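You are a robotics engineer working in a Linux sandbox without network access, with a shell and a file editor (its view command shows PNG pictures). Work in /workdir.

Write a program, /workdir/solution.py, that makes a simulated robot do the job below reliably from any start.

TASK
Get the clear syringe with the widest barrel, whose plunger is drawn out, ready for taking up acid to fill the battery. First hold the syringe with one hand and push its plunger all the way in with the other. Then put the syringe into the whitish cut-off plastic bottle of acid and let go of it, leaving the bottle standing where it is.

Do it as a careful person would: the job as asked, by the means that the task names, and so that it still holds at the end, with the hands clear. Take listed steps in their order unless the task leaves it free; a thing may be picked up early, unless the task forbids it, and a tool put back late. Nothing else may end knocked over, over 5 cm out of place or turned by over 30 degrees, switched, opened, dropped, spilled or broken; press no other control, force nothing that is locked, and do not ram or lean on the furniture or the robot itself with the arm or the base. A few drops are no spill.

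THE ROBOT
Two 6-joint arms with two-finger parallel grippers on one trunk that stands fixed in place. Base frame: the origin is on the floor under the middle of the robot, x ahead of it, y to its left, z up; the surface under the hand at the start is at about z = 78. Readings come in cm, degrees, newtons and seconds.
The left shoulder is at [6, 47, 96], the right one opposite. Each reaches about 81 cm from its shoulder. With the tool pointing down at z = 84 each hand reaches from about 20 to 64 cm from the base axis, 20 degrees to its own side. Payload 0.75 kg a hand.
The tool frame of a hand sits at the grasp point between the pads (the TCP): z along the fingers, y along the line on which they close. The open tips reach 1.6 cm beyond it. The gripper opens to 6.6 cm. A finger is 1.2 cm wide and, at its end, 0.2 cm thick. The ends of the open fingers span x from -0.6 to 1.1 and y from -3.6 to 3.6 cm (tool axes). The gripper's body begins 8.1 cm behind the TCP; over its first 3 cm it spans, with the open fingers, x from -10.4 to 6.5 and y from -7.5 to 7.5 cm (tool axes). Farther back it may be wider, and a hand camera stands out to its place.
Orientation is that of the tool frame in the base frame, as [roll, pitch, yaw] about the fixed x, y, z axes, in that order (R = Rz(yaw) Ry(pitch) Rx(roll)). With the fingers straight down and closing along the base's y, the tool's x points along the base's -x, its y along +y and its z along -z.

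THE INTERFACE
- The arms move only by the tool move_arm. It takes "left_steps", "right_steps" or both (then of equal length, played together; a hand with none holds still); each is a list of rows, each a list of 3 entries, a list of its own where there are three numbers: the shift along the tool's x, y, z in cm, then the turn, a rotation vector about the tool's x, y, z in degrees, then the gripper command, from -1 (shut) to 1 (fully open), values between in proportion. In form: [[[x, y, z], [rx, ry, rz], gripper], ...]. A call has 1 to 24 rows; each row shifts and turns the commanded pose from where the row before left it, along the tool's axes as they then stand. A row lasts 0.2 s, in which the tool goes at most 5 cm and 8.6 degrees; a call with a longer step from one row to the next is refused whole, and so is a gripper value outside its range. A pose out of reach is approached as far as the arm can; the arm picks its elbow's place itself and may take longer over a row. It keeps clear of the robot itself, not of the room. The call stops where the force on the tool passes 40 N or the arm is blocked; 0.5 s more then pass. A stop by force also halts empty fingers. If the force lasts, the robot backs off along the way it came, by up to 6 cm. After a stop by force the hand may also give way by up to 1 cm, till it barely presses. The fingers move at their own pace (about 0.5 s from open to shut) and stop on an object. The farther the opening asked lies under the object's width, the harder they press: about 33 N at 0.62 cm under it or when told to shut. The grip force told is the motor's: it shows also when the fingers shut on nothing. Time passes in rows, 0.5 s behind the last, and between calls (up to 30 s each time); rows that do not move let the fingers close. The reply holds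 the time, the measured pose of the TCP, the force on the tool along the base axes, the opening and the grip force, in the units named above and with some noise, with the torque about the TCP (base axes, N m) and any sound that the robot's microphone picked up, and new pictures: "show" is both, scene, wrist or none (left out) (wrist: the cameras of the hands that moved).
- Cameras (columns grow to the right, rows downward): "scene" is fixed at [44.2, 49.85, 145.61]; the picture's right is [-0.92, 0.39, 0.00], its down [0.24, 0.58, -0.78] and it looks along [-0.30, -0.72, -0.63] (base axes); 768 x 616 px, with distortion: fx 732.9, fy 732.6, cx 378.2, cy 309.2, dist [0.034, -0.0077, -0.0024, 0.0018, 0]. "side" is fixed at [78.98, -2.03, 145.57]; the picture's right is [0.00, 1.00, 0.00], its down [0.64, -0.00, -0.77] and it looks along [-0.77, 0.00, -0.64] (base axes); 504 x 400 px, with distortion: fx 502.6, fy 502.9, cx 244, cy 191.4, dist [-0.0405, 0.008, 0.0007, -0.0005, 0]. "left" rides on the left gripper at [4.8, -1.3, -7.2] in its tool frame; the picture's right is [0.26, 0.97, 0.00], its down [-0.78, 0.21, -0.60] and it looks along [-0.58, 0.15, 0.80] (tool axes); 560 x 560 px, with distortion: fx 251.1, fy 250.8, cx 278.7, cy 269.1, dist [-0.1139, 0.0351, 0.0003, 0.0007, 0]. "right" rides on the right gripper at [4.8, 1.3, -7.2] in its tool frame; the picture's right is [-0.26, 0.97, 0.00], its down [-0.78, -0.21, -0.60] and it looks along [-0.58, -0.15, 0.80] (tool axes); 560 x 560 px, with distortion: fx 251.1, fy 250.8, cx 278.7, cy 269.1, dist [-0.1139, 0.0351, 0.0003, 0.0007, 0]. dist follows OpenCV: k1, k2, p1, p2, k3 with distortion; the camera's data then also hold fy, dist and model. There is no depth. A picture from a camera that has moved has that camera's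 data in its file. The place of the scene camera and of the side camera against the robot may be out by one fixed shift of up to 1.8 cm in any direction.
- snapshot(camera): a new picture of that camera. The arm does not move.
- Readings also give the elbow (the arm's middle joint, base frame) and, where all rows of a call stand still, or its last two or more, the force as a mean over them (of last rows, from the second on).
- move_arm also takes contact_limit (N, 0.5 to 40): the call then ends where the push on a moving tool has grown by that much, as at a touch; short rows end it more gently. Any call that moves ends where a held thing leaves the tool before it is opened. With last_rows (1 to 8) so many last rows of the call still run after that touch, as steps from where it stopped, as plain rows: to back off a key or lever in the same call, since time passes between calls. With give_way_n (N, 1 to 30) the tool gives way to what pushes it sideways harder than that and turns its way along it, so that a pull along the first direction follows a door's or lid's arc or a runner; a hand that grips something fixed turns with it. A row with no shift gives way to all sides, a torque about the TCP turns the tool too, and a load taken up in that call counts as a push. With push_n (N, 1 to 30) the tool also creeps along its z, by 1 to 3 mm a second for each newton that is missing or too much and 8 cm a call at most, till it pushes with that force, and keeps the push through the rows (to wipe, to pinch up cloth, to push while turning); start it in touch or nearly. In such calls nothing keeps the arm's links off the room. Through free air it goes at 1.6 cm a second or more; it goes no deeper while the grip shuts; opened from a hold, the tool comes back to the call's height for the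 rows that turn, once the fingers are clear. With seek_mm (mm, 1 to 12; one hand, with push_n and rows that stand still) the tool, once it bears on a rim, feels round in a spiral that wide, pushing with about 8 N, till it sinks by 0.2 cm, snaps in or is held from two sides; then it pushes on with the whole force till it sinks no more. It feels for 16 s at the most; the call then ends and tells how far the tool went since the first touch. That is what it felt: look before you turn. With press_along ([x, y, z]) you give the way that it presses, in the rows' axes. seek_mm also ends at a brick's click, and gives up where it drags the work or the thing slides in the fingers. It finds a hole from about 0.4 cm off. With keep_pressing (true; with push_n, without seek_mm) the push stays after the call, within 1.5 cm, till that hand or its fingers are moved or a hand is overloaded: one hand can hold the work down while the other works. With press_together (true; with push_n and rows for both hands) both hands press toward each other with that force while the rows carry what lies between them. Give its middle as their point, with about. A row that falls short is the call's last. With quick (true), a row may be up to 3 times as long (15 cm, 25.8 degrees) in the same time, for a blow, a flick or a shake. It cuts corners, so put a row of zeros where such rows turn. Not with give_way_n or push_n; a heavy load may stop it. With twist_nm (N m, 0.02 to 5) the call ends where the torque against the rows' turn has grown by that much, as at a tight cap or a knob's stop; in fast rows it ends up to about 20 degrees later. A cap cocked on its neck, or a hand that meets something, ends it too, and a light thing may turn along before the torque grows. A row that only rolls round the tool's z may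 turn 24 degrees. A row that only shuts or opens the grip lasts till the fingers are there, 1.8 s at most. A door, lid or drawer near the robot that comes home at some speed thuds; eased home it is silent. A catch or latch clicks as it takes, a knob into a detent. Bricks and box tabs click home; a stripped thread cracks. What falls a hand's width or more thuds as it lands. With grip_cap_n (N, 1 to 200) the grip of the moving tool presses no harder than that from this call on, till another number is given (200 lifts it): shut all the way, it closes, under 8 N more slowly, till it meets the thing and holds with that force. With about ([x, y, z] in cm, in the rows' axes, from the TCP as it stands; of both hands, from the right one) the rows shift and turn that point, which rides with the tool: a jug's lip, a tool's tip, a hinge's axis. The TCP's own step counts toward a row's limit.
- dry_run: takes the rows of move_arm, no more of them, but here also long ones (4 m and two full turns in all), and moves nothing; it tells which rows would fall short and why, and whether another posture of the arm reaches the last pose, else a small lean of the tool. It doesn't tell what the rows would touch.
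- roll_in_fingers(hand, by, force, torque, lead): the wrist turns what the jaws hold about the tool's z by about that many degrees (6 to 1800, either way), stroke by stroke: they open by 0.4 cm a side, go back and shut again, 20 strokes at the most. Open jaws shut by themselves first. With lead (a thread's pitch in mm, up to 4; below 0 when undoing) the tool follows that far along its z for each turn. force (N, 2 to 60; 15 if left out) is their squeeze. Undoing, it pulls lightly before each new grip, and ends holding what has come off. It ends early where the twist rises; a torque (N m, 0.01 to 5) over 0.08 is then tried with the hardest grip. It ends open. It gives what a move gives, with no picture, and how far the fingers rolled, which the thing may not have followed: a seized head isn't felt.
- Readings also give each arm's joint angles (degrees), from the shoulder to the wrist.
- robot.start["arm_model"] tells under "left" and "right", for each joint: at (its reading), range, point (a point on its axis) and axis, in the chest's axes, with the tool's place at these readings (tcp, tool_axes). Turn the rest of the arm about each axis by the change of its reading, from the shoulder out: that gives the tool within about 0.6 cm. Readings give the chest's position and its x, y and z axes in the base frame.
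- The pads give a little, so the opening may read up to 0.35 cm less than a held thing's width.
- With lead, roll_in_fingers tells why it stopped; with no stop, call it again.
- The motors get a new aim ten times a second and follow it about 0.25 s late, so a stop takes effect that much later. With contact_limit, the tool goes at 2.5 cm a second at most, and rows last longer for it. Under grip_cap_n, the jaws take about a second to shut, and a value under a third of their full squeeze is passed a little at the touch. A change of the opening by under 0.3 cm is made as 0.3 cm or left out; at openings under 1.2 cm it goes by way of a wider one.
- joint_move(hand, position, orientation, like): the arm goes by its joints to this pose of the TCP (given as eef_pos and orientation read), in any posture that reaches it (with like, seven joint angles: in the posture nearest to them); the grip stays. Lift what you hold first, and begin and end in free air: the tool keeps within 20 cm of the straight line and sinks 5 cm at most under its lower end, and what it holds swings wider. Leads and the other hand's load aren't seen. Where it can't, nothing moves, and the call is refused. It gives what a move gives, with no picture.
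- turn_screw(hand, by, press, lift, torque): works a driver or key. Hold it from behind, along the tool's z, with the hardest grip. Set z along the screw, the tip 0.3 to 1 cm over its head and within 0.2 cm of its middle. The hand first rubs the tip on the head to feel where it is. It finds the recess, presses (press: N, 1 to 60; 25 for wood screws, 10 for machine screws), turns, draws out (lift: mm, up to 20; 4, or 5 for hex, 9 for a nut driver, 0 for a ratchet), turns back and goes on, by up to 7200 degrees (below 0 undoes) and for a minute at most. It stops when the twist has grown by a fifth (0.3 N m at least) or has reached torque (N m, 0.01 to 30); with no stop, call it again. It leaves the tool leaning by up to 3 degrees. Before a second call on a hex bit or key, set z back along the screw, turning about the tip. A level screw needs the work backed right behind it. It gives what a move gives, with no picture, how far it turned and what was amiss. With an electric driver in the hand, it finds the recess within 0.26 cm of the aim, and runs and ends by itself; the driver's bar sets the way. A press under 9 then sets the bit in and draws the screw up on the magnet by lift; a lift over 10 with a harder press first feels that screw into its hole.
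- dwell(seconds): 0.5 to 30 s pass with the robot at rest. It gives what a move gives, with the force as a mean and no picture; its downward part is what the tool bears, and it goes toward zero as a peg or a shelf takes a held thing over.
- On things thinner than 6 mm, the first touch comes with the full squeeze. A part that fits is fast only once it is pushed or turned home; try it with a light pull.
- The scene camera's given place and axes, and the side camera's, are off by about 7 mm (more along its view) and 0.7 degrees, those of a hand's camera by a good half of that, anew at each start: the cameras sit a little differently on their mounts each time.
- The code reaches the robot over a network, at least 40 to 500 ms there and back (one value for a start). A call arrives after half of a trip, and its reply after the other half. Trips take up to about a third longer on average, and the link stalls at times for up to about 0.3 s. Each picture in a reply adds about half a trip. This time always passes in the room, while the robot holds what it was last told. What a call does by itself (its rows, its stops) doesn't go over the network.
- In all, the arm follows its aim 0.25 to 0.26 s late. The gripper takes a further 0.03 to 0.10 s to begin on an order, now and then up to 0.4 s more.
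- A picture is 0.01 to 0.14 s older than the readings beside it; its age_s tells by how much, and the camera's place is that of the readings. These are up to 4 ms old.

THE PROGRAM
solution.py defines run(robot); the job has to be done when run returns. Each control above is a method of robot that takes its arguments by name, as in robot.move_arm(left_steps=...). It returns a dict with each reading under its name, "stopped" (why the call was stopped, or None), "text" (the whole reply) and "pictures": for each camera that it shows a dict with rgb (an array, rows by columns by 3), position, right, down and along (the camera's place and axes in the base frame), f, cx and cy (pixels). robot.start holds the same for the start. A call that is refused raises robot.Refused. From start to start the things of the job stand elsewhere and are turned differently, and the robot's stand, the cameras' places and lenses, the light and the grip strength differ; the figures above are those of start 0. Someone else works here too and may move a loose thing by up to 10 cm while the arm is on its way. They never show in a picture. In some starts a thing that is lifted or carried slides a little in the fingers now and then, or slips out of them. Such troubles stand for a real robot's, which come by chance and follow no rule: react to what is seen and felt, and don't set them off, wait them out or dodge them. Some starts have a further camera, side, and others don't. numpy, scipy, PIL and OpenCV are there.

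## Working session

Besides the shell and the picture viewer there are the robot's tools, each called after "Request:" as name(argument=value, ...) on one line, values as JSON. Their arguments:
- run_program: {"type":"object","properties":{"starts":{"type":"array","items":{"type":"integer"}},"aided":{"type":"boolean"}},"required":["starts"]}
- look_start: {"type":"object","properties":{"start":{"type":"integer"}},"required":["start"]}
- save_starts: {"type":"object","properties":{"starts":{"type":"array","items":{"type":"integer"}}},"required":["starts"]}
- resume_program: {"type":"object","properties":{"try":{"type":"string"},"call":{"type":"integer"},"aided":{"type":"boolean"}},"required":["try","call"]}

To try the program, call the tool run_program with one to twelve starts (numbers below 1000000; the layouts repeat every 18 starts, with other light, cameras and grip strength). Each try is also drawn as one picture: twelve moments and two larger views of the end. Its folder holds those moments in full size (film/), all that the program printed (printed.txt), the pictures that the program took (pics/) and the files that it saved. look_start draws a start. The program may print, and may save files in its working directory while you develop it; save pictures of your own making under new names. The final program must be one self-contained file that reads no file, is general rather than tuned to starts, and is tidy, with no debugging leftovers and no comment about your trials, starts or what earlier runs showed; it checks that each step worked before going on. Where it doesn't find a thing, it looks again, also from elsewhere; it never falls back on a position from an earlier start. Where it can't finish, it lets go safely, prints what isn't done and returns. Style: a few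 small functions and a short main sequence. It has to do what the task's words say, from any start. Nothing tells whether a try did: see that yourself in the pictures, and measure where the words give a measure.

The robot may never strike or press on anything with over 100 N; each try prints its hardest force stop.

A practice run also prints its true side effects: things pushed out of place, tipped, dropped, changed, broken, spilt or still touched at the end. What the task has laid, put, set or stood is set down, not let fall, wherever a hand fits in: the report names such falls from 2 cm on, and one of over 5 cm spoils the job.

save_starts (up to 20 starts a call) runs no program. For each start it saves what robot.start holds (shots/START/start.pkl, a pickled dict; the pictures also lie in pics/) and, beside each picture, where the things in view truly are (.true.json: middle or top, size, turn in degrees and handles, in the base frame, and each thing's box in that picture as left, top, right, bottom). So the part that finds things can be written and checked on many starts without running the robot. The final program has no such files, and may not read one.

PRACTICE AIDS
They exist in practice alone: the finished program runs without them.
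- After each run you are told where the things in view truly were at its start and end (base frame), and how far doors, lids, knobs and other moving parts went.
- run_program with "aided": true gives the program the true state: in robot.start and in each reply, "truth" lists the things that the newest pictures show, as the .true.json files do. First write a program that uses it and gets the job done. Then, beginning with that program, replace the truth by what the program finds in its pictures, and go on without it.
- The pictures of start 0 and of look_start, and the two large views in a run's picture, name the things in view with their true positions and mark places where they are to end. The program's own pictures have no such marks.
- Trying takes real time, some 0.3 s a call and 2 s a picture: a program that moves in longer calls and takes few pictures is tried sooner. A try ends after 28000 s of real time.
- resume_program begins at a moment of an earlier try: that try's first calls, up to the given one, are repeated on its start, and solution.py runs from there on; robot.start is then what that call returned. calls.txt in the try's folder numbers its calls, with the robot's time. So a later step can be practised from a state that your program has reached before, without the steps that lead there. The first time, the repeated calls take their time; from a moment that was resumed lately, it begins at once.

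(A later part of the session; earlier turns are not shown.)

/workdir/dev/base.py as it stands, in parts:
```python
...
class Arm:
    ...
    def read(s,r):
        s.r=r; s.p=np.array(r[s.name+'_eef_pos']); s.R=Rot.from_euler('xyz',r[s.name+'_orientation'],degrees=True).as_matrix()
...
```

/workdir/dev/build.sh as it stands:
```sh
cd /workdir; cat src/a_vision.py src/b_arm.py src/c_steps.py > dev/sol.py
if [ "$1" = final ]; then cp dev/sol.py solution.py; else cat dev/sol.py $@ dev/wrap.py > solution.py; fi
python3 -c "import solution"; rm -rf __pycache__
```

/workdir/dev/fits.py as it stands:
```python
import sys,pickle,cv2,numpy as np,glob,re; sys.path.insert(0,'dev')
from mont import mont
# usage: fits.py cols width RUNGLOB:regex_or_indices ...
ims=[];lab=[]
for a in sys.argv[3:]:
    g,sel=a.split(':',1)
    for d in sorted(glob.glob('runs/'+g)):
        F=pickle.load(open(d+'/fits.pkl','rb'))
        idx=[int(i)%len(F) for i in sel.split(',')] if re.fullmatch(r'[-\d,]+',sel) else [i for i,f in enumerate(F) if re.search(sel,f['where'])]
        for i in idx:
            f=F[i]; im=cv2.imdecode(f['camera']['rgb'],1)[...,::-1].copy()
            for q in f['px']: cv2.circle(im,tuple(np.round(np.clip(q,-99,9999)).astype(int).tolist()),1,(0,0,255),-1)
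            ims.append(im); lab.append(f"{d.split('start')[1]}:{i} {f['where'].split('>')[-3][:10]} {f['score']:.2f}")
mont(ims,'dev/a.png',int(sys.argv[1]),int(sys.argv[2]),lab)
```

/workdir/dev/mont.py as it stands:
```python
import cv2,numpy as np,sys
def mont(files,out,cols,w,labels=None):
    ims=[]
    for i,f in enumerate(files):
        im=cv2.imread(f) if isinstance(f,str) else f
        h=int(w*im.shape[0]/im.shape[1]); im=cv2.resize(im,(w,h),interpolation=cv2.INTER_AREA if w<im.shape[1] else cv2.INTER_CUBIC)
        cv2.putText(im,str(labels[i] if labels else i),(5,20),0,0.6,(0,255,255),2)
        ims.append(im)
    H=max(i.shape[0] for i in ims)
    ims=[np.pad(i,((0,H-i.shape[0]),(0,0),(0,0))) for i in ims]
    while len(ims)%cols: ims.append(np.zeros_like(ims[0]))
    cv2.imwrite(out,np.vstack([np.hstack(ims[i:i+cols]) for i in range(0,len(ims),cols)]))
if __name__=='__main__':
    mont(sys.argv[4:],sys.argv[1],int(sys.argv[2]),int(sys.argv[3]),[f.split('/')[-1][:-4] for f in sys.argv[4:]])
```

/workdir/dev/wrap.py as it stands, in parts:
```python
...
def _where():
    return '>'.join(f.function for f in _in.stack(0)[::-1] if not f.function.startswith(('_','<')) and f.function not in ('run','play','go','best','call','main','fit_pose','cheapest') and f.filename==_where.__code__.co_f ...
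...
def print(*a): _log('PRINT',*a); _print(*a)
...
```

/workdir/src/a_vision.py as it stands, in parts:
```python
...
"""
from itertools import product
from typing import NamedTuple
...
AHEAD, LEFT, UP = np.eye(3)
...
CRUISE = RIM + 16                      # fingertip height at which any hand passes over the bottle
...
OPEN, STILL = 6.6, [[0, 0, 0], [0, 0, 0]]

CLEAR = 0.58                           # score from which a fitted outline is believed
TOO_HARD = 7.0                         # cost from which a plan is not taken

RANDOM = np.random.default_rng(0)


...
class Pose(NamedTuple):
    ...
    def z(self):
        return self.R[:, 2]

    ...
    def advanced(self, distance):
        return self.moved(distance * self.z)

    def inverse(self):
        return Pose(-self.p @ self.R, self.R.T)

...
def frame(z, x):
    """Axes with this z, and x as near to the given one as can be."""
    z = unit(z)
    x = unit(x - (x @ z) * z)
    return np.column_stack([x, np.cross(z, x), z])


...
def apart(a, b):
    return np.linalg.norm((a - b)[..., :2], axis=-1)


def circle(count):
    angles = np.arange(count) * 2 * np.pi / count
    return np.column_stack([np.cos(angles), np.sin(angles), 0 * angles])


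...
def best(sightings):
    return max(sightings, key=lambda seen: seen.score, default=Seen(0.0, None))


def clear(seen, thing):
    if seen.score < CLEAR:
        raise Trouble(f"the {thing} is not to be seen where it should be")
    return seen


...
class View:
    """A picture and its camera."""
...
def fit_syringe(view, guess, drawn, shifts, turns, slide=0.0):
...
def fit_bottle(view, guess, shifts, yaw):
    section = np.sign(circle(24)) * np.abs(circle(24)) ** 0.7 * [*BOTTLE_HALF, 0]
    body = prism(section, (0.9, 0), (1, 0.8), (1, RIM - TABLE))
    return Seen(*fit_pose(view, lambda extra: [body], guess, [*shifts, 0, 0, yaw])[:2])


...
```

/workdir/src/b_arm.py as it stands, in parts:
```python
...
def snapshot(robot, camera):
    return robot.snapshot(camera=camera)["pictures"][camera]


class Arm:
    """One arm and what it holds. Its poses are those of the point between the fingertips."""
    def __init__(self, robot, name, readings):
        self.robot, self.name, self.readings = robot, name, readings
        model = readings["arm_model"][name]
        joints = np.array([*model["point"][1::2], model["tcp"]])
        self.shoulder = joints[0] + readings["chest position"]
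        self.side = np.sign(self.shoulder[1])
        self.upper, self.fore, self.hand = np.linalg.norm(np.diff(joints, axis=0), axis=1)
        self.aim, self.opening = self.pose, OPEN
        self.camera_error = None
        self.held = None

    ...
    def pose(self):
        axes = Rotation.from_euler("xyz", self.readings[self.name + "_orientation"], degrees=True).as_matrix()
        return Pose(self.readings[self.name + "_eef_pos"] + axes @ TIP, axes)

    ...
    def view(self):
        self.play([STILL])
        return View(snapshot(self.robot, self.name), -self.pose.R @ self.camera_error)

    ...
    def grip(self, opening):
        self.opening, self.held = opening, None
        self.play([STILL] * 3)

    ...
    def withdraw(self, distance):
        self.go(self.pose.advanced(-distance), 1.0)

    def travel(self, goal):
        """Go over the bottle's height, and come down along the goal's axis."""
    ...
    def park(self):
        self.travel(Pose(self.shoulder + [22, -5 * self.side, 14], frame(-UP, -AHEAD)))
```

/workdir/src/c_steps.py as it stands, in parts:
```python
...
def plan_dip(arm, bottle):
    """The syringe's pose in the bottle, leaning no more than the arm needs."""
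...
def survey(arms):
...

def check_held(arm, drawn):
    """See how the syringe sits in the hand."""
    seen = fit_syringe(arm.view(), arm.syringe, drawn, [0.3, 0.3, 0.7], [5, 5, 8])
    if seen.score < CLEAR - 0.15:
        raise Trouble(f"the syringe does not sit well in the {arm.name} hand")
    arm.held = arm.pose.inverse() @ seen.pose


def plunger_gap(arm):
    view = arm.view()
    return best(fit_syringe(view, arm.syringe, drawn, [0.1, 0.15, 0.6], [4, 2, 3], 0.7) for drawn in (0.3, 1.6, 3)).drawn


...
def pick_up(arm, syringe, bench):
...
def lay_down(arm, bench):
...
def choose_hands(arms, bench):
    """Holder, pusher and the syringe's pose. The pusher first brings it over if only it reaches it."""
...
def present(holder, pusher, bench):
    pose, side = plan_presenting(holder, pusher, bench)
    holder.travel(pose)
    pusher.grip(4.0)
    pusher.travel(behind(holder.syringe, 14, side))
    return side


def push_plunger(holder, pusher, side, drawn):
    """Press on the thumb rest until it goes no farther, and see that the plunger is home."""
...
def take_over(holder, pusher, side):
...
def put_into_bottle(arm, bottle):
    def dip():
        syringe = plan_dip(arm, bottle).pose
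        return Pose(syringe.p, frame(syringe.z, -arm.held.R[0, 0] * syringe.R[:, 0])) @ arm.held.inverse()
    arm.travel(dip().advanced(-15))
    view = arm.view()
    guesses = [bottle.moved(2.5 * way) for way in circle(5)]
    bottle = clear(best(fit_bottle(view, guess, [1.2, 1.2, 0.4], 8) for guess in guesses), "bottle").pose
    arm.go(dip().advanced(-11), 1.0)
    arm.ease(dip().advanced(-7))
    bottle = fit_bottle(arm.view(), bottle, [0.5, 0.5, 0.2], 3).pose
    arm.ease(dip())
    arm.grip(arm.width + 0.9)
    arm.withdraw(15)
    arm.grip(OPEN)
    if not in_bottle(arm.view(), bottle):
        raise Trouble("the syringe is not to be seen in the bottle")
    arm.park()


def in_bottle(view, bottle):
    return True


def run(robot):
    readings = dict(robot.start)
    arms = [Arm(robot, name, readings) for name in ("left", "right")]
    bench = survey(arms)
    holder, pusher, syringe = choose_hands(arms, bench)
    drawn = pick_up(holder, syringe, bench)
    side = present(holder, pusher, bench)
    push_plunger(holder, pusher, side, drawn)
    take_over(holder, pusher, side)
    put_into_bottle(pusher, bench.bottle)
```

View /workdir/dev/a.png

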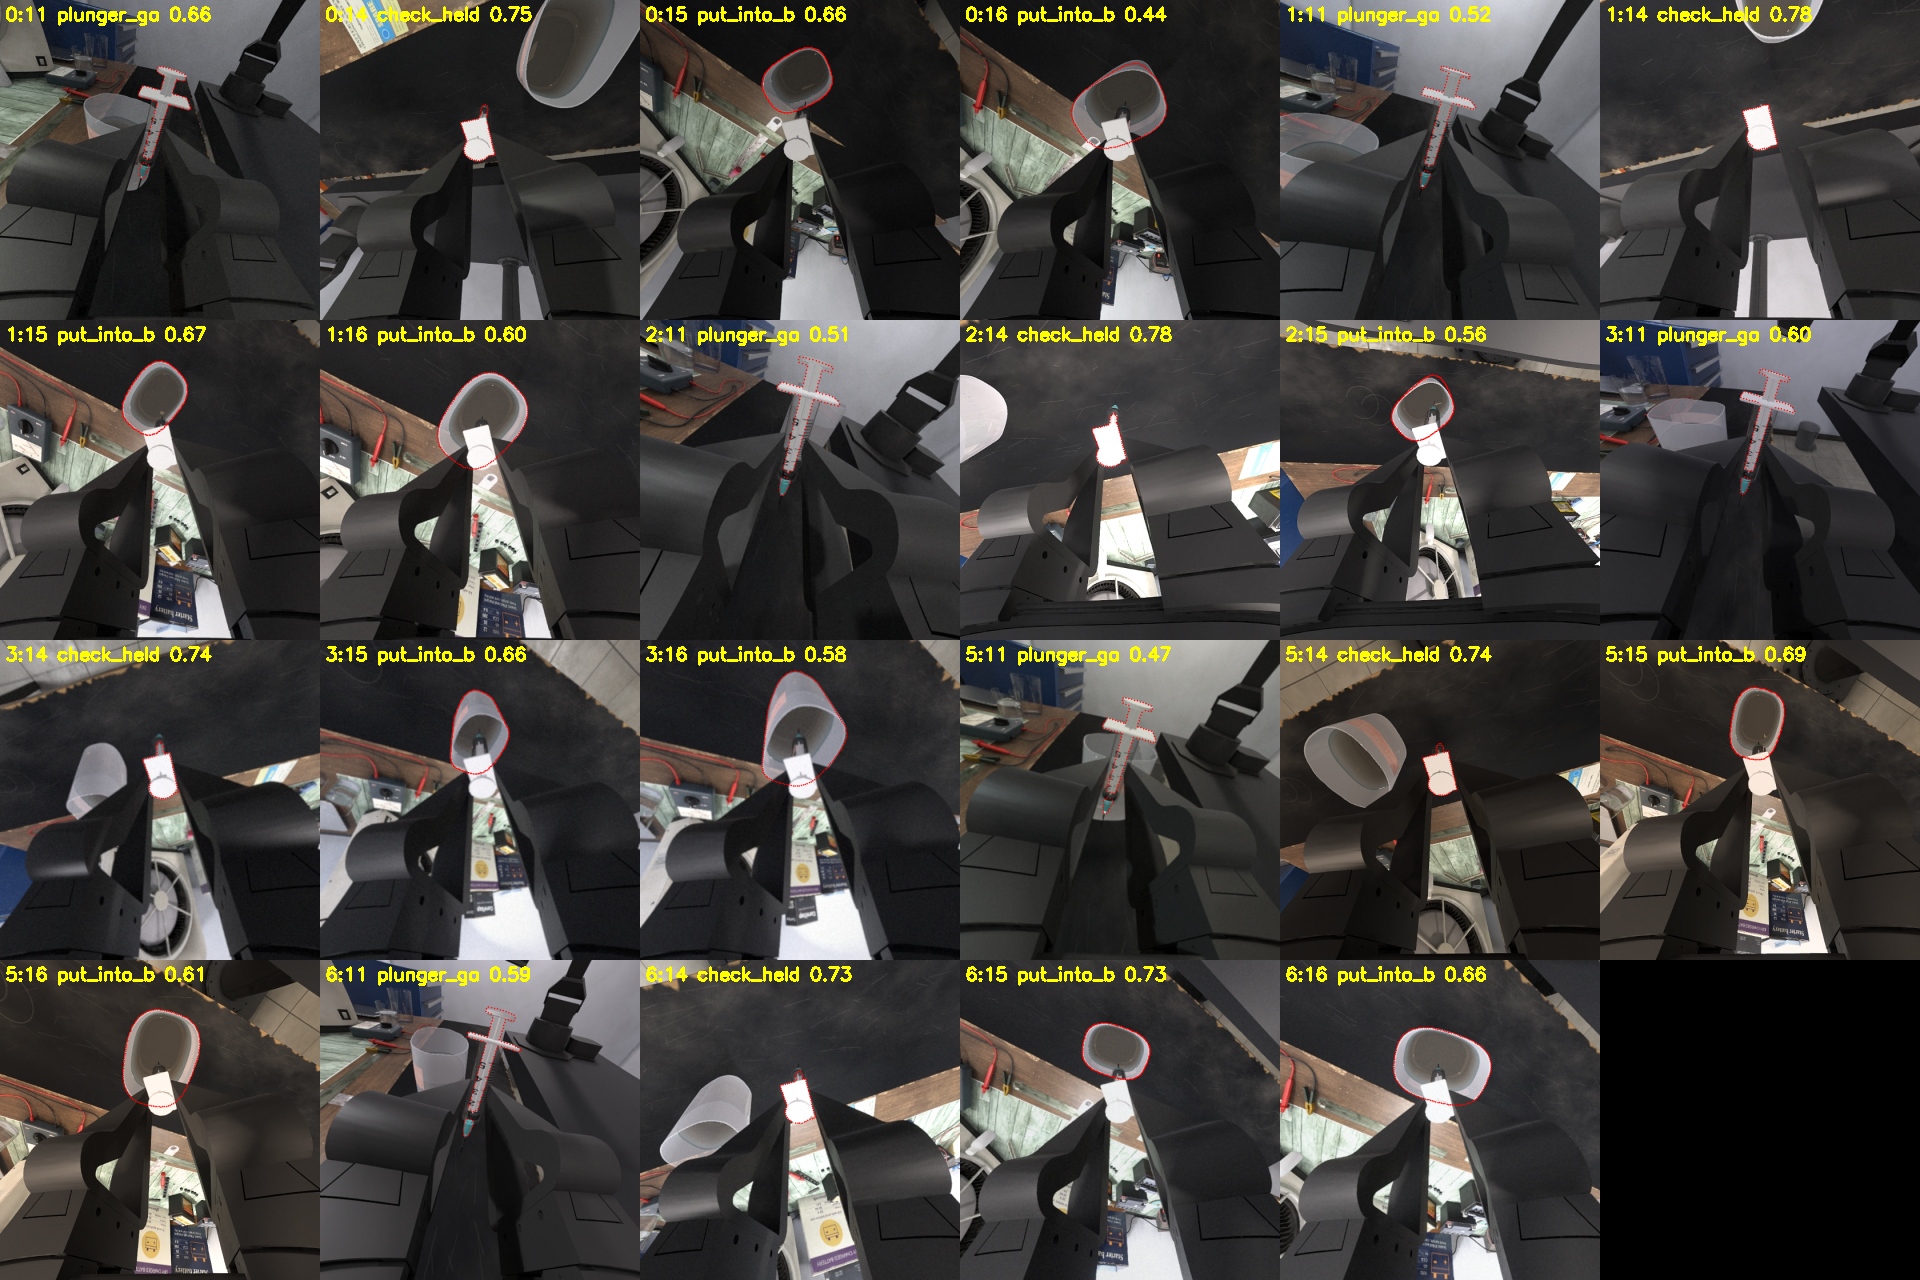

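```bash
cd /workdir && python3 - <<'E'
s=open('src/a_vision.py').read()
s=s.replace('''def clear(seen, thing):
    if seen.score < CLEAR:''','''def clear(seen, thing, score=CLEAR):
    if seen.score < score:''')
s=s.replace("CLEAR = 0.58                           # score from which a fitted outline is believed","CLEAR, PARTLY = 0.58, 0.42             # scores from which a whole or a partly hidden outline is believed")
s=s.replace("\nRANDOM =","ATTEMPTS = 7\n\nRANDOM =")
open('src/a_vision.py','w').write(s)
s=open('src/b_arm.py').read()
s=s.replace('''        self.travel(Pose(self.shoulder + [22, -5 * self.side, 14], frame(-UP, -AHEAD)))
''','''        if apart(self.pose.p, self.home.p) > 3:
            self.travel(self.home)
''')
s=s.replace('''        self.aim, self.opening = self.pose, OPEN
''','''        self.home = Pose(self.shoulder + [22, -5 * self.side, 14], frame(-UP, -AHEAD))
        self.aim, self.opening = self.pose, OPEN
''')
s=s.replace("if apart(self.pose.p, self.home.p) > 3:","if np.linalg.norm(self.pose.p - self.home.p) > 3:")
open('src/b_arm.py','w').write(s)
s=open('src/c_steps.py').read()
a=s.index('def check_held'); b=s.index('def plunger_gap')
s=s[:a]+'''def check_held(arm, drawn):
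    """See how the syringe sits in the hand."""
    seen = fit_syringe(arm.view(), arm.syringe, drawn, [0.2, 0.15, 0.6], [3, 4, 6])
    if seen.score > PARTLY:
        arm.held = arm.pose.inverse() @ seen.pose


'''+s[b:]
s=s.replace('''for guess in guesses), "bottle").pose''','''for guess in guesses), "bottle", PARTLY).pose''')
a=s.index('def in_bottle')
s=s[:a]+'''def in_bottle(view, bottle):
    middle = fit_bottle(view, bottle, [0.7, 0.7, 0.3], 3).pose.p + 7.3 * UP
    guesses = (Pose(middle, frame(way + UP, np.cross(UP, way))).advanced(4.4) for way in circle(10))
    return best(fit_syringe(view, guess, 0, [0.6, 0.6, 0.4], [8, 8, 40]) for guess in guesses).score > 0


def back_off(arms):
    """Draw the hands out of whatever they were at, the empty ones first."""
    for arm in sorted(arms, key=lambda arm: arm.held is not None):
        with suppress(Trouble):
            if arm.held is None:
                arm.grip(max(arm.opening, 2.4))
            if arm.pose.z[2] < -0.7 and arm.pose.p[2] < CRUISE + 2:
                arm.withdraw(10)


def prepare(arms, bench):
    """Get the plunger pushed in. Gives the hand that then holds the syringe by its rear end."""
    for arm in arms:
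        if arm.held is not None:
            if arm.held.z[2] < -0.9 and plan_dip(arm, bench.bottle).cost < TOO_HARD:
                return arm
            lay_down(arm, bench)
    holder, pusher, syringe = choose_hands(arms, bench)
    drawn = pick_up(holder, syringe, bench)
    side = present(holder, pusher, bench)
    push_plunger(holder, pusher, side, drawn)
    take_over(holder, pusher, side)
    return pusher


def run(robot):
    readings = dict(robot.start)
    arms = [Arm(robot, name, readings) for name in ("left", "right")]
    for _ in range(ATTEMPTS):
        try:
            bench = survey(arms)
            put_into_bottle(prepare(arms, bench), bench.bottle)
            return
        except Trouble as trouble:
            print(f"Trouble: {trouble}.")
            back_off(arms)
'''
open('src/c_steps.py','w').write(s)
s=open('src/a_vision.py').read()
s=s.replace("from itertools import product","from contextlib import suppress\nfrom itertools import product")
open('src/a_vision.py','w').write(s)
E
cat > dev/hook.py <<'E'

_grip=Arm.grip
def _grip2(s,o):
    _grip(s,o)
    if o==0 and _where().endswith('take_over'):
        h=[a for a in _ARMS if a is not s][0]
        _FITS.append(dict(view=View(snapshot(s.robot,h.name)),where='handover>a>b',score=s.width,px=np.zeros((0,2))))
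Arm.grip=_grip2
E
cat > dev/sum.sh <<'E'
for d in runs/$1*; do echo "== $d"; grep -E 'PRINT|= (plunger_gap|in_bottle)|ound|stopp' $d/trace.txt | sed -E 's/^ *= //' | cut -c1-200 | tr '\n' '|'; echo; done
E
sh dev/build.sh dev/hook.py
```

```text
(no output)
```

Request:
run_program(starts=[7,8,9,10,11,12,15,16], aided=true)

```text
start 7: the program ran to its end; ended at 174 s after 114 calls; force stops 0; side effects: none; picture: runs/009_start7/film.png
truly, at the start (base frame, cm): wide syringe middle [41.2, 3.3, 78.7], turned -82.0 degrees; wide syringe plunger middle [40.3, 10.0, 78.9], slid to 3.5 (shut 0.0, open 4.2); cut-off plastic bottle middle [42.9, -19.7, 84.3], turned -85.0 degrees; blue and yellow business card middle [56.9, 15.1, 78.0], turned 0.0 degrees; white business card middle [56.8, 20.7, 78.0], turned 0.0 degrees
truly, at the end (base frame, cm): wide syringe middle [42.6, -20.4, 85.3], turned -103.0 degrees; wide syringe plunger middle [43.2, -17.8, 87.2], slid to -0.0 (shut 0.0, open 4.2); cut-off plastic bottle middle [42.9, -19.7, 84.3], turned -85.0 degrees; black meter lead middle [55.1, -42.2, 78.3]; red probe lead middle [55.3, -48.0, 78.2]
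truly, parts that move: wide syringe plunger slides from 0 (shut) to 42 (open) mm: 35 at the start, -0 to 35 on the way, -0 at the end; tweezers arm turns from 0 (shut) to 5 (open) degrees: -0 at the start, -0 to -0 on the way, -0 at the end; voltmeter clip jaw turns from 0 (shut) to 27 (open) degrees: -0 at the start, -0 to -0 on the way, -0 at the end; voltmeter dial turns from 0 (shut) to 55 (open) degrees: 0 at the start, 0 to 0 on the way, 0 at the end; fan switch turns from -12 (shut) to 12 (open) degrees: -12 at the start, -12 to -12 on the way, -12 at the end

start 8: the program ran to its end; ended at 416 s after 242 calls; force stops 5, the hardest at 52 N; side effects: wide syringe is still touched; picture: runs/009_start8/film.png
truly, at the start (base frame, cm): wide syringe middle [27.6, 23.0, 78.7], turned 156.0 degrees; wide syringe plunger middle [33.8, 20.2, 78.9], slid to 3.5 (shut 0.0, open 4.2); cut-off plastic bottle middle [40.6, 10.5, 84.3], turned -90.0 degrees; black meter lead middle [50.1, -47.2, 78.3]; red probe lead middle [50.3, -53.0, 78.2]
truly, at the end (base frame, cm): wide syringe middle [38.5, 2.1, 102.0], turned 52.0 degrees; wide syringe plunger middle [37.8, 1.3, 105.1], slid to -0.0 (shut 0.0, open 4.2); cut-off plastic bottle middle [40.6, 10.5, 84.3], turned -90.0 degrees; blue and yellow business card middle [51.8, 10.2, 78.0], turned 1.0 degrees; white business card middle [51.8, 15.8, 78.0], turned 1.0 degrees; tarnished steel ruler middle [56.8, -15.0, 78.1], turned -91.0 degrees; bright steel ruler middle [64.8, -13.1, 78.0], turned 172.0 degrees; open motorcycle battery middle [66.1, 19.8, 82.4], turned -91.0 degrees; red precision screwdriver middle [70.3, -7.0, 78.7], turned -158.0 degrees; rubber cell cap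 middle [71.7, 1.5, 78.4], turned -90.0 degrees; rubber cell cap middle [71.8, 3.5, 78.4], turned -90.0 degrees; rubber cell cap middle [72.0, 4.9, 78.4], turned -90.0 degrees
truly, parts that move: wide syringe plunger slides from 0 (shut) to 42 (open) mm: 35 at the start, -0 to 35 on the way, -0 at the end; voltmeter dial turns from 0 (shut) to 55 (open) degrees: 0 at the start, 0 to 0 on the way, 0 at the end; voltmeter clip jaw turns from 0 (shut) to 27 (open) degrees: -0 at the start, -0 to -0 on the way, -0 at the end; tweezers arm turns from 0 (shut) to 5 (open) degrees: -0 at the start, -0 to -0 on the way, -0 at the end
Trouble: the left arm was stopped: stopped in row 1 (left hand): the force on the tool passed its limit at 49 N (the readings are from after the stop); the commanded pose is now the measured one.
Trouble: the left arm was stopped: stopped in row 1 (left hand): the force on the tool passed its limit at 48 N (the readings are from after the stop); the commanded pose is now the measured one.
Trouble: the left arm was stopped: stopped in row 1 (left hand): the force on the tool passed its limit at 50 N (the readings are from after the stop); the commanded pose is now the measured one.
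Trouble: the left arm was stopped: stopped in row 1 (left hand): the force on the tool passed its limit at 52 N (the readings are from after the stop); the commanded pose is now the measured one.
Trouble: the left arm was stopped: stopped in row 1 (left hand): the force on the tool passed its limit at 51 N (the readings are from after the stop); the commanded pose is now the measured one.
Trouble: the bottle is not to be seen where it should be.
Trouble: the bottle is not to be seen where it should be.

start 9: the program ran to its end; ended at 152 s after 113 calls; force stops 0; side effects: none; picture: runs/009_start9/film.png
truly, at the start (base frame, cm): wide syringe middle [37.0, 2.8, 78.7], turned -130.0 degrees; wide syringe plunger middle [41.4, 8.0, 78.9], slid to 3.5 (shut 0.0, open 4.2); cut-off plastic bottle middle [39.3, -16.5, 84.3], turned 104.0 degrees; blue and yellow business card middle [51.8, 10.2, 78.0], turned 1.0 degrees; white business card middle [51.8, 15.8, 78.0], turned 1.0 degrees
truly, at the end (base frame, cm): wide syringe middle [38.9, -16.0, 85.3], turned 122.0 degrees; wide syringe plunger middle [40.3, -18.2, 87.2], slid to -0.0 (shut 0.0, open 4.2); cut-off plastic bottle middle [39.3, -16.5, 84.3], turned 104.0 degrees; black meter lead middle [50.1, -47.2, 78.3]; red probe lead middle [50.3, -53.0, 78.2]; voltmeter dial middle [60.2, -46.0, 81.5], turned to 0.0 degrees (shut 0.0, open 55.0); red test probe middle [58.9, -37.3, 78.8], turned -8.0 degrees; voltmeter clip jaw middle [57.1, -33.0, 78.5], turned to -0.0 degrees (shut 0.0, open 27.0); voltmeter clip middle [57.2, -32.0, 78.5], turned 5.0 degrees
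truly, parts that move: wide syringe plunger slides from 0 (shut) to 42 (open) mm: 35 at the start, -0 to 35 on the way, -0 at the end; voltmeter dial turns from 0 (shut) to 55 (open) degrees: 0 at the start, 0 to 0 on the way, 0 at the end; voltmeter clip jaw turns from 0 (shut) to 27 (open) degrees: -0 at the start, -0 to -0 on the way, -0 at the end; tweezers arm turns from 0 (shut) to 5 (open) degrees: -0 at the start, -0 to -0 on the way, -0 at the end

start 10: the program ran to its end; ended at 188 s after 112 calls; force stops 0; side effects: none; picture: runs/009_start10/film.png
truly, at the start (base frame, cm): wide syringe middle [46.4, 0.0, 78.7], turned 136.0 degrees; wide syringe plunger middle [51.3, -4.7, 78.9], slid to 3.5 (shut 0.0, open 4.2); cut-off plastic bottle middle [46.1, -29.3, 84.3], turned -70.0 degrees; black meter lead middle [55.1, -42.2, 78.3]; voltmeter clip middle [62.2, -27.0, 78.5], turned 5.0 degrees; voltmeter clip jaw middle [62.1, -28.0, 78.5], turned to -0.0 degrees (shut 0.0, open 27.0); red test probe middle [63.9, -32.3, 78.8], turned -8.0 degrees; red probe lead middle [55.3, -48.0, 78.2]; voltmeter dial middle [65.2, -41.0, 81.5], turned to 0.0 degrees (shut 0.0, open 55.0); blue and yellow business card middle [56.8, 15.2, 78.0], turned 1.0 degrees; tarnished steel ruler middle [61.8, -10.0, 78.1], turned -91.0 degrees; white business card middle [56.8, 20.8, 78.0], turned 1.0 degrees
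truly, at the end (base frame, cm): wide syringe middle [45.6, -29.7, 84.8], turned -158.0 degrees; wide syringe plunger middle [47.3, -29.0, 87.5], slid to -0.0 (shut 0.0, open 4.2); cut-off plastic bottle middle [46.1, -29.3, 84.3], turned -70.0 degrees; black meter lead middle [55.1, -42.2, 78.3]; red probe lead middle [55.3, -48.0, 78.2]
truly, parts that move: wide syringe plunger slides from 0 (shut) to 42 (open) mm: 35 at the start, -0 to 35 on the way, -0 at the end; voltmeter clip jaw turns from 0 (shut) to 27 (open) degrees: -0 at the start, -0 to -0 on the way, -0 at the end; voltmeter dial turns from 0 (shut) to 55 (open) degrees: 0 at the start, 0 to 0 on the way, 0 at the end; fan switch turns from -12 (shut) to 12 (open) degrees: -12 at the start, -12 to -12 on the way, -12 at the end; tweezers arm turns from 0 (shut) to 5 (open) degrees: -0 at the start, -0 to -0 on the way, -0 at the end

start 11: the program ran to its end; ended at 176 s after 111 calls; force stops 0; side effects: none; picture: runs/009_start11/film.png
truly, at the start (base frame, cm): wide syringe middle [28.8, -12.1, 78.7], turned -135.0 degrees; wide syringe plunger middle [33.6, -7.3, 78.9], slid to 3.5 (shut 0.0, open 4.2); cut-off plastic bottle middle [34.9, -25.0, 84.3], turned -15.0 degrees; wallet flap middle [58.6, 62.2, 79.5], turned to -0.0 degrees (shut 0.0, open 178.0); black wallet middle [58.6, 62.2, 78.8], turned -115.0 degrees; tarnished steel ruler middle [56.8, -20.0, 78.1], turned -91.0 degrees; voltmeter clip middle [57.2, -37.0, 78.5], turned 5.0 degrees; voltmeter clip jaw middle [57.1, -38.0, 78.5], turned to -0.0 degrees (shut 0.0, open 27.0); white glue tube cap middle [67.7, 56.7, 79.5], turned -105.0 degrees
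truly, at the end (base frame, cm): wide syringe middle [35.5, -25.1, 85.4], turned -15.0 degrees; wide syringe plunger middle [33.0, -24.5, 87.4], slid to -0.0 (shut 0.0, open 4.2); cut-off plastic bottle middle [34.9, -25.0, 84.3], turned -15.0 degrees; black meter lead middle [50.1, -52.2, 78.3]; red probe lead middle [50.3, -58.0, 78.2]; voltmeter clip jaw middle [57.1, -38.0, 78.5], turned to -0.0 degrees (shut 0.0, open 27.0); voltmeter clip middle [57.2, -37.0, 78.5], turned 5.0 degrees; red test probe middle [58.9, -42.3, 78.8], turned -8.0 degrees; voltmeter dial middle [60.2, -51.0, 81.5], turned to 0.0 degrees (shut 0.0, open 55.0)
truly, parts that move: wide syringe plunger slides from 0 (shut) to 42 (open) mm: 35 at the start, -0 to 35 on the way, -0 at the end; wallet flap turns from 0 (shut) to 178 (open) degrees: -0 at the start, -0 to -0 on the way, -0 at the end; voltmeter clip jaw turns from 0 (shut) to 27 (open) degrees: -0 at the start, -0 to -0 on the way, -0 at the end; black-lead clip jaw turns from 0 (shut) to 27 (open) degrees: -0 at the start, -0 to -0 on the way, -0 at the end; red-lead clip jaw turns from 0 (shut) to 27 (open) degrees: -0 at the start, -0 to -0 on the way, -0 at the end; voltmeter dial turns from 0 (shut) to 55 (open) degrees: 0 at the start, 0 to 0 on the way, 0 at the end; tweezers arm turns from 0 (shut) to 5 (open) degrees: -0 at the start, -0 to -0 on the way, -0 at the end

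start 12: the program ran to its end; ended at 142 s after 110 calls; force stops 0; side effects: none; picture: runs/009_start12/film.png
truly, at the start (base frame, cm): wide syringe middle [25.0, 3.3, 78.7], turned 79.0 degrees; wide syringe plunger middle [23.7, -3.3, 78.9], slid to 3.5 (shut 0.0, open 4.2); cut-off plastic bottle middle [39.6, -17.7, 84.3], turned 90.0 degrees; blue and yellow business card middle [51.8, 15.2, 78.0], turned 1.0 degrees; white business card middle [51.8, 20.8, 78.0], turned 1.0 degrees
truly, at the end (base frame, cm): wide syringe middle [39.1, -18.3, 85.3], turned -104.0 degrees; wide syringe plunger middle [39.7, -15.8, 87.3], slid to -0.0 (shut 0.0, open 4.2); cut-off plastic bottle middle [39.6, -17.7, 84.3], turned 90.0 degrees; black meter lead middle [50.1, -42.2, 78.3]; red probe lead middle [50.3, -48.0, 78.2]; voltmeter dial middle [60.2, -41.0, 81.5], turned to 0.0 degrees (shut 0.0, open 55.0)
truly, parts that move: wide syringe plunger slides from 0 (shut) to 42 (open) mm: 35 at the start, -0 to 35 on the way, -0 at the end; voltmeter clip jaw turns from 0 (shut) to 27 (open) degrees: -0 at the start, -0 to -0 on the way, -0 at the end; voltmeter dial turns from 0 (shut) to 55 (open) degrees: 0 at the start, 0 to 0 on the way, 0 at the end; tweezers arm turns from 0 (shut) to 5 (open) degrees: -0 at the start, -0 to -0 on the way, -0 at the end; fan switch turns from -12 (shut) to 12 (open) degrees: -12 at the start, -12 to -12 on the way, -12 at the end

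start 15: the program ran to its end; ended at 160 s after 112 calls; force stops 0; side effects: none; picture: runs/009_start15/film.png
truly, at the start (base frame, cm): wide syringe middle [40.2, 8.2, 78.7], turned -44.0 degrees; wide syringe plunger middle [35.4, 12.9, 78.9], slid to 3.5 (shut 0.0, open 4.2); cut-off plastic bottle middle [42.3, -18.0, 84.3], turned -127.0 degrees
truly, at the end (base frame, cm): wide syringe middle [41.7, -18.3, 85.3], turned -145.0 degrees; wide syringe plunger middle [43.9, -16.8, 87.2], slid to -0.0 (shut 0.0, open 4.2); cut-off plastic bottle middle [42.3, -18.0, 84.3], turned -127.0 degrees
truly, parts that move: wide syringe plunger slides from 0 (shut) to 42 (open) mm: 35 at the start, -0 to 35 on the way, -0 at the end; voltmeter clip jaw turns from 0 (shut) to 27 (open) degrees: -0 at the start, -0 to -0 on the way, -0 at the end; voltmeter dial turns from 0 (shut) to 55 (open) degrees: 0 at the start, 0 to 0 on the way, 0 at the end; tweezers arm turns from 0 (shut) to 5 (open) degrees: -0 at the start, -0 to -0 on the way, -0 at the end

start 16: the program ran to its end; ended at 155 s after 111 calls; force stops 0; side effects: none; picture: runs/009_start16/film.png
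truly, at the start (base frame, cm): wide syringe middle [53.2, 8.9, 78.7], turned -7.0 degrees; wide syringe plunger middle [46.5, 9.6, 78.9], slid to 3.5 (shut 0.0, open 4.2); cut-off plastic bottle middle [60.3, -11.7, 84.3], turned -73.0 degrees
truly, at the end (base frame, cm): wide syringe middle [60.3, -11.2, 85.2], turned 74.0 degrees; wide syringe plunger middle [59.6, -13.6, 87.4], slid to -0.0 (shut 0.0, open 4.2); cut-off plastic bottle middle [59.9, -11.7, 84.3], turned -71.0 degrees
truly, parts that move: wide syringe plunger slides from 0 (shut) to 42 (open) mm: 35 at the start, -0 to 35 on the way, -0 at the end; voltmeter clip jaw turns from 0 (shut) to 27 (open) degrees: -0 at the start, -0 to -0 on the way, -0 at the end; tweezers arm turns from 0 (shut) to 5 (open) degrees: -0 at the start, -0 to -0 on the way, -0 at the end
```

```bash
cd /workdir && head -34 runs/009_start8/trace.txt | cut -c1-200; tail -22 runs/009_start8/trace.txt | cut -c1-200; sh dev/sum.sh 009 | cut -c1-200; python3 dev/fits.py 6 320 '009_start*:handover|in_bottle' '009_start8:put_into|calib'
```

```text
start  SYR [27.6, 23.0, 78.7] ax [0.92, -0.4, 0.02] now 3.5 BOT [40.6, 10.5, 84.3] -90.0
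1 t1.3 survey>calibrate>grip L [ 26.81  31.91 115.57] lag [ 0.  0. -0.] z [-0.01  0.01 -1.  ] Fz 3.8 w 6.6 q [ 36 -15  84   0 111  36] 
2 t2.9 survey>calibrate L [ 31.98  31.69 116.08] lag [-0.   -0.22 -0.13] z [ 0.24  0.01 -0.97] Fz 10.8 w 6.6 q [ 36 -15  84  -8 100  34] 
3    pic left  SYR [27.6, 23.0, 78.7] ax [0.92, -0.4, 0.02] now 3.5 BOT [40.6, 10.5, 84.3] -90.0
4 t5.0 survey>calibrate L [ 36.93  31.67 117.72] lag [ 0.11 -0.24 -0.44] z [ 0.48  0.01 -0.88] Fz 12.5 w 6.6 q [ 37 -15  85 -17  87  34] 
5    pic left  SYR [27.6, 23.0, 78.7] ax [0.92, -0.4, 0.02] now 3.5 BOT [40.6, 10.5, 84.3] -90.0
6 t7.1 survey>calibrate L [ 41.18  31.64 120.76] lag [ 0.2  -0.27 -0.54] z [ 0.68  0.01 -0.73] Fz 12.1 w 6.6 q [ 37 -16  86 -26  75  36] 
7    pic left  SYR [27.6, 23.0, 78.7] ax [0.92, -0.4, 0.02] now 3.5 BOT [40.6, 10.5, 84.3] -90.0
      = clear (0.74 <[ 41.18  31.64 120.76] z[ 0.68  0.01 -0.73] x[-0.73  0.01 -0.68]> 0.00) [fit 0] 0.0s  score 0.74 
      = calibrate None [fit 0] 0.2s  score 0.74 [ 1.14 -0.09 -0.18]
8 t10.4 survey>park>travel L [ 28.45  41.88 109.91] lag [ 0.45 -0.14 -0.1 ] z [ 0.   -0.01 -1.  ] Fz 6.2 w 6.6 q [ 12 -23 102   0 100  13] 
9 t11.9 survey>calibrate>grip (l moved [-0.11  0.03 -0.01]) R [ 29.8  -46.97 114.18] lag [ 0.   -0.03  0.  ] z [-0.01  0.   -1.  ] Fz -1.8 w 6.6 q [  0 -19  91   0 109   0] 
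10 t13.4 survey>calibrate R [ 35.06 -47.01 114.73] lag [ 0.08 -0.07 -0.1 ] z [ 0.24  0.   -0.97] Fz 8.8 w 6.6 q [  0 -19  91   0  95   0] 
11    pic right  SYR [27.6, 23.0, 78.7] ax [0.92, -0.4, 0.02] now 3.5 BOT [40.6, 10.5, 84.3] -90.0
12 t15.4 survey>calibrate R [ 39.94 -46.92 116.3 ] lag [ 0.14  0.03 -0.48] z [ 0.48  0.   -0.88] Fz 9.7 w 6.6 q [  0 -20  92   0  79   0] 
13    pic right  SYR [27.6, 23.0, 78.7] ax [0.92, -0.4, 0.02] now 3.5 BOT [40.6, 10.5, 84.3] -90.0
14 t17.5 survey>calibrate R [ 44.21 -47.02 119.26] lag [ 0.25 -0.07 -0.68] z [ 0.69  0.   -0.73] Fz 10.5 w 6.6 q [  0 -21  93   0  64   0] 
15    pic right  SYR [27.6, 23.0, 78.7] ax [0.92, -0.4, 0.02] now 3.5 BOT [40.6, 10.5, 84.3] -90.0
      = clear (0.78 <[ 44.21 -47.02 119.26] z[ 0.69  0.   -0.73] x[-0.73  0.   -0.69]> 0.00) [fit 1] 0.0s  score 0.78 
      = calibrate None [fit 1] 0.1s  score 0.78 [ 0.01 -0.08 -0.57]
16 t20.6 survey>park>travel R [ 28.41 -41.86 109.93] lag [ 0.41  0.12 -0.08] z [ 0. -0. -1.] Fz 6.7 w 6.6 q [ 13 -23 102   0 101  13] 
17    pic scene  SYR [27.6, 23.0, 78.7] ax [0.92, -0.4, 0.02] now 3.5 BOT [40.6, 10.5, 84.3] -90.0
18    pic side  SYR [27.6, 23.0, 78.7] ax [0.92, -0.4, 0.02] now 3.5 BOT [40.6, 10.5, 84.3] -90.0
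      = find <[40.53 10.61 78.4 ] z[0. 0. 1.] x[-0.04  1.    0.  ]> [fit 3] 2.0s  score 0.54 
      = survey (19.50 <[40.53 10.61 78.4 ] z[0. 0. 1.] x[-0.04  1.    0.  ]>) [fit 3] 2.3s  score 0.54 
19    pic scene  SYR [27.6, 23.0, 78.7] ax [0.92, -0.4, 0.02] now 3.5 BOT [40.6, 10.5, 84.3] -90.0
20    pic side  SYR [27.6, 23.0, 78.7] ax [0.92, -0.4, 0.02] now 3.5 BOT [40.6, 10.5, 84.3] -90.0
      = find <[31.51 21.1  78.79] z[ 0.92 -0.4   0.  ] x[ 0.4   0.91 -0.01]> [fit 5] 1.6s  score 0.80 
      = plan_grasp (0.00 <[28.76 22.31 78.  ] z[ 0.  0. -1.] x[ 0.92 -0.4   0.  ]>) [fit 5] 0.0s  score 0.80 
      = plan_grasp (30.65 <[28.76 22.31 78.  ] z[ 0.1   0.24 -0.97] x[ 0.92 -0.4  -0.  ]>) [fit 5] 0.0s  score 0.80 
      = plan_grasp (0.00 <[28.76 22.31 78.  ] z[ 0.  0. -1.] x[ 0.92 -0.4   0.  ]>) [fit 5] 0.0s  score 0.80 
      = plan_grasp (30.65 <[28.76 22.31 78.  ] z[ 0.1   0.24 -0.97] x[ 0.92 -0.4  -0.  ]>) [fit 5] 0.0s  score 0.80 
      = choose_hands (left right <[31.51 21.1  78.79] z[ 0.92 -0.4   0.  ] x[ 0.4   0.91 -0.01]>) [fit 5] 1.6s  score 0.80 
21 t28.1 prepare>pick_up>grip L [ 28.32  41.91 109.9 ] lag [ 0.32 -0.11 -0.11] z [-0.   -0.01 -1.  ] Fz 5.6 w 4.0 q [ 12 -23 102   0 101  12] (r moved [-0.11  0.03 -0.02]) 
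226 t390.7 prepare>take_over>check_held>view (l moved [-0.01  0.11 -0.01]) R [ 32.92 -19.23  96.06] lag [ 0.33  0.06 -0.08] z [-0.01  0.04 -1.  ] Fz 0.9 w 1.5 q [45  7 98  2 74 39] 
227    pic right  SYR [33.1, -19.5, 92.3] ax [-0.03, 0.06, 1.0] now -0.0 BOT [40.6, 10.5, 84.3] -90.0
      = check_held None [fit 45] 0.1s <[ 0.03  0.06 -1.16] z[ 0.08  0.08 -0.99] x[-1.   -0.   -0.08]> score 0.76 
228 t393.2 put_into_bottle>travel R [ 33.13 -19.11 105.  ] lag [ 0.54  0.18 -1.3 ] z [-0.03  0.02 -1.  ] Fz -7.4 w 1.5 q [44  6 81  2 93 40] 
229 t396.1 put_into_bottle>travel R [ 38.61   3.79 105.68] lag [ 0.58 -0.18 -0.62] z [ 0.16  0.39 -0.91] Fz -11.9 w 1.5 q [55 39 33  5 85 -4] 
230 t397.4 put_into_bottle>travel R [38.67  4.   99.28] lag [ 0.63  0.03 -2.77] z [ 0.13  0.36 -0.92] Fz 6.3 w 1.5 q [56 37 47  6 74 -5] 
231 t398.5 put_into_bottle>view R [38.67  3.98 99.25] lag [ 0.64  0.01 -2.8 ] z [ 0.14  0.36 -0.92] Fz 6.5 w 1.5 q [56 37 48  6 73 -5] 
232    pic right  SYR [39.4, 5.2, 95.5] ax [-0.23, -0.3, 0.93] now -0.0 BOT [40.6, 10.5, 84.3] -90.0
PRINT Trouble: the bottle is not to be seen where it should be.
233 t401.3 back_off>grip L [ 28.06  41.89 109.82] lag [ 0.06 -0.13 -0.19] z [-0.02  0.   -1.  ] Fz -6.7 w 3.98 q [ 13 -23 102   0 102  13] 
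234 t403.8 back_off>withdraw R [ 37.79   0.84 106.04] lag [ 0.48  0.48 -2.43] z [ 0.12  0.33 -0.94] Fz -9.4 w 1.5 q [54 34 38  6 88 -5] 
235    pic scene  SYR [38.6, 1.9, 102.3] ax [-0.21, -0.26, 0.94] now -0.0 BOT [40.6, 10.5, 84.3] -90.0
236    pic side  SYR [38.6, 1.9, 102.3] ax [-0.21, -0.26, 0.94] now -0.0 BOT [40.6, 10.5, 84.3] -90.0
      = find <[40.76 10.66 78.65] z[0. 0. 1.] x[-0.03  1.    0.  ]> [fit 48] 2.2s  score 0.54 
      = survey (19.50 <[40.76 10.66 78.65] z[0. 0. 1.] x[-0.03  1.    0.  ]>) [fit 48] 2.2s  score 0.54 
237 t408.4 put_into_bottle>travel R [ 38.52   3.9  105.75] lag [ 0.48 -0.07 -0.55] z [ 0.15  0.38 -0.91] Fz -11.1 w 1.5 q [56 40 30  5 86 -4] 
238 t409.7 put_into_bottle>travel R [38.58  4.14 99.38] lag [ 0.54  0.17 -2.67] z [ 0.13  0.36 -0.92] Fz 6.9 w 1.48 q [56 38 46  5 74 -5] 
239 t410.8 put_into_bottle>view R [38.56  4.11 99.33] lag [ 0.52  0.14 -2.72] z [ 0.13  0.36 -0.92] Fz 6.6 w 1.5 q [56 38 46  6 74 -5] 
240    pic right  SYR [39.3, 5.3, 95.6] ax [-0.22, -0.3, 0.93] now -0.0 BOT [40.6, 10.5, 84.3] -90.0
PRINT Trouble: the bottle is not to be seen where it should be.
241 t413.6 back_off>grip L [ 28.06  41.89 109.83] lag [ 0.06 -0.13 -0.18] z [-0.02  0.   -1.  ] Fz -4.9 w 3.98 q [ 13 -23 102   0 102  13] 
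242 t416.1 back_off>withdraw R [ 37.79   1.01 105.81] lag [ 0.57  0.47 -2.76] z [ 0.11  0.32 -0.94] Fz -8.8 w 1.48 q [54 35 37  5 88 -5] 
== runs/009_start10
plunger_gap 0.03 [fit 11] 0.5s  score 0.33 |in_bottle True [fit 19] 1.5s  score 0.65 |
== runs/009_start11
plunger_gap 0.06 [fit 11] 0.5s  score 0.55 |in_bottle True [fit 19] 1.6s  score 0.78 |
== runs/009_start12
plunger_gap 0.00 [fit 11] 0.4s  score 0.40 |in_bottle True [fit 19] 1.5s  score 0.71 |
== runs/009_start15
plunger_gap 0.08 [fit 11] 0.4s  score 0.44 |in_bottle True [fit 19] 1.6s  score 0.69 |
== runs/009_start16
plunger_gap 0.09 [fit 11] 0.5s  score 0.76 |in_bottle True [fit 19] 1.5s  score 0.64 |
== runs/009_start7
plunger_gap 0.11 [fit 11] 0.4s  score 0.53 |in_bottle True [fit 19] 1.5s  score 0.76 |
== runs/009_start8
38 t55.6 prepare>pick_up>grip L [29.75 23.26 77.98] lag [0.87 0.26 1.09] z [-0.01  0.   -1.  ] Fz 2.2 w 1.17 q [  45   17  124    0   40 -156] stopped in row 1 (left hand): the force on the tool passe
== runs/009_start9
plunger_gap 0.00 [fit 11] 0.4s  score 0.50 |in_bottle True [fit 19] 1.5s  score 0.74 |
```

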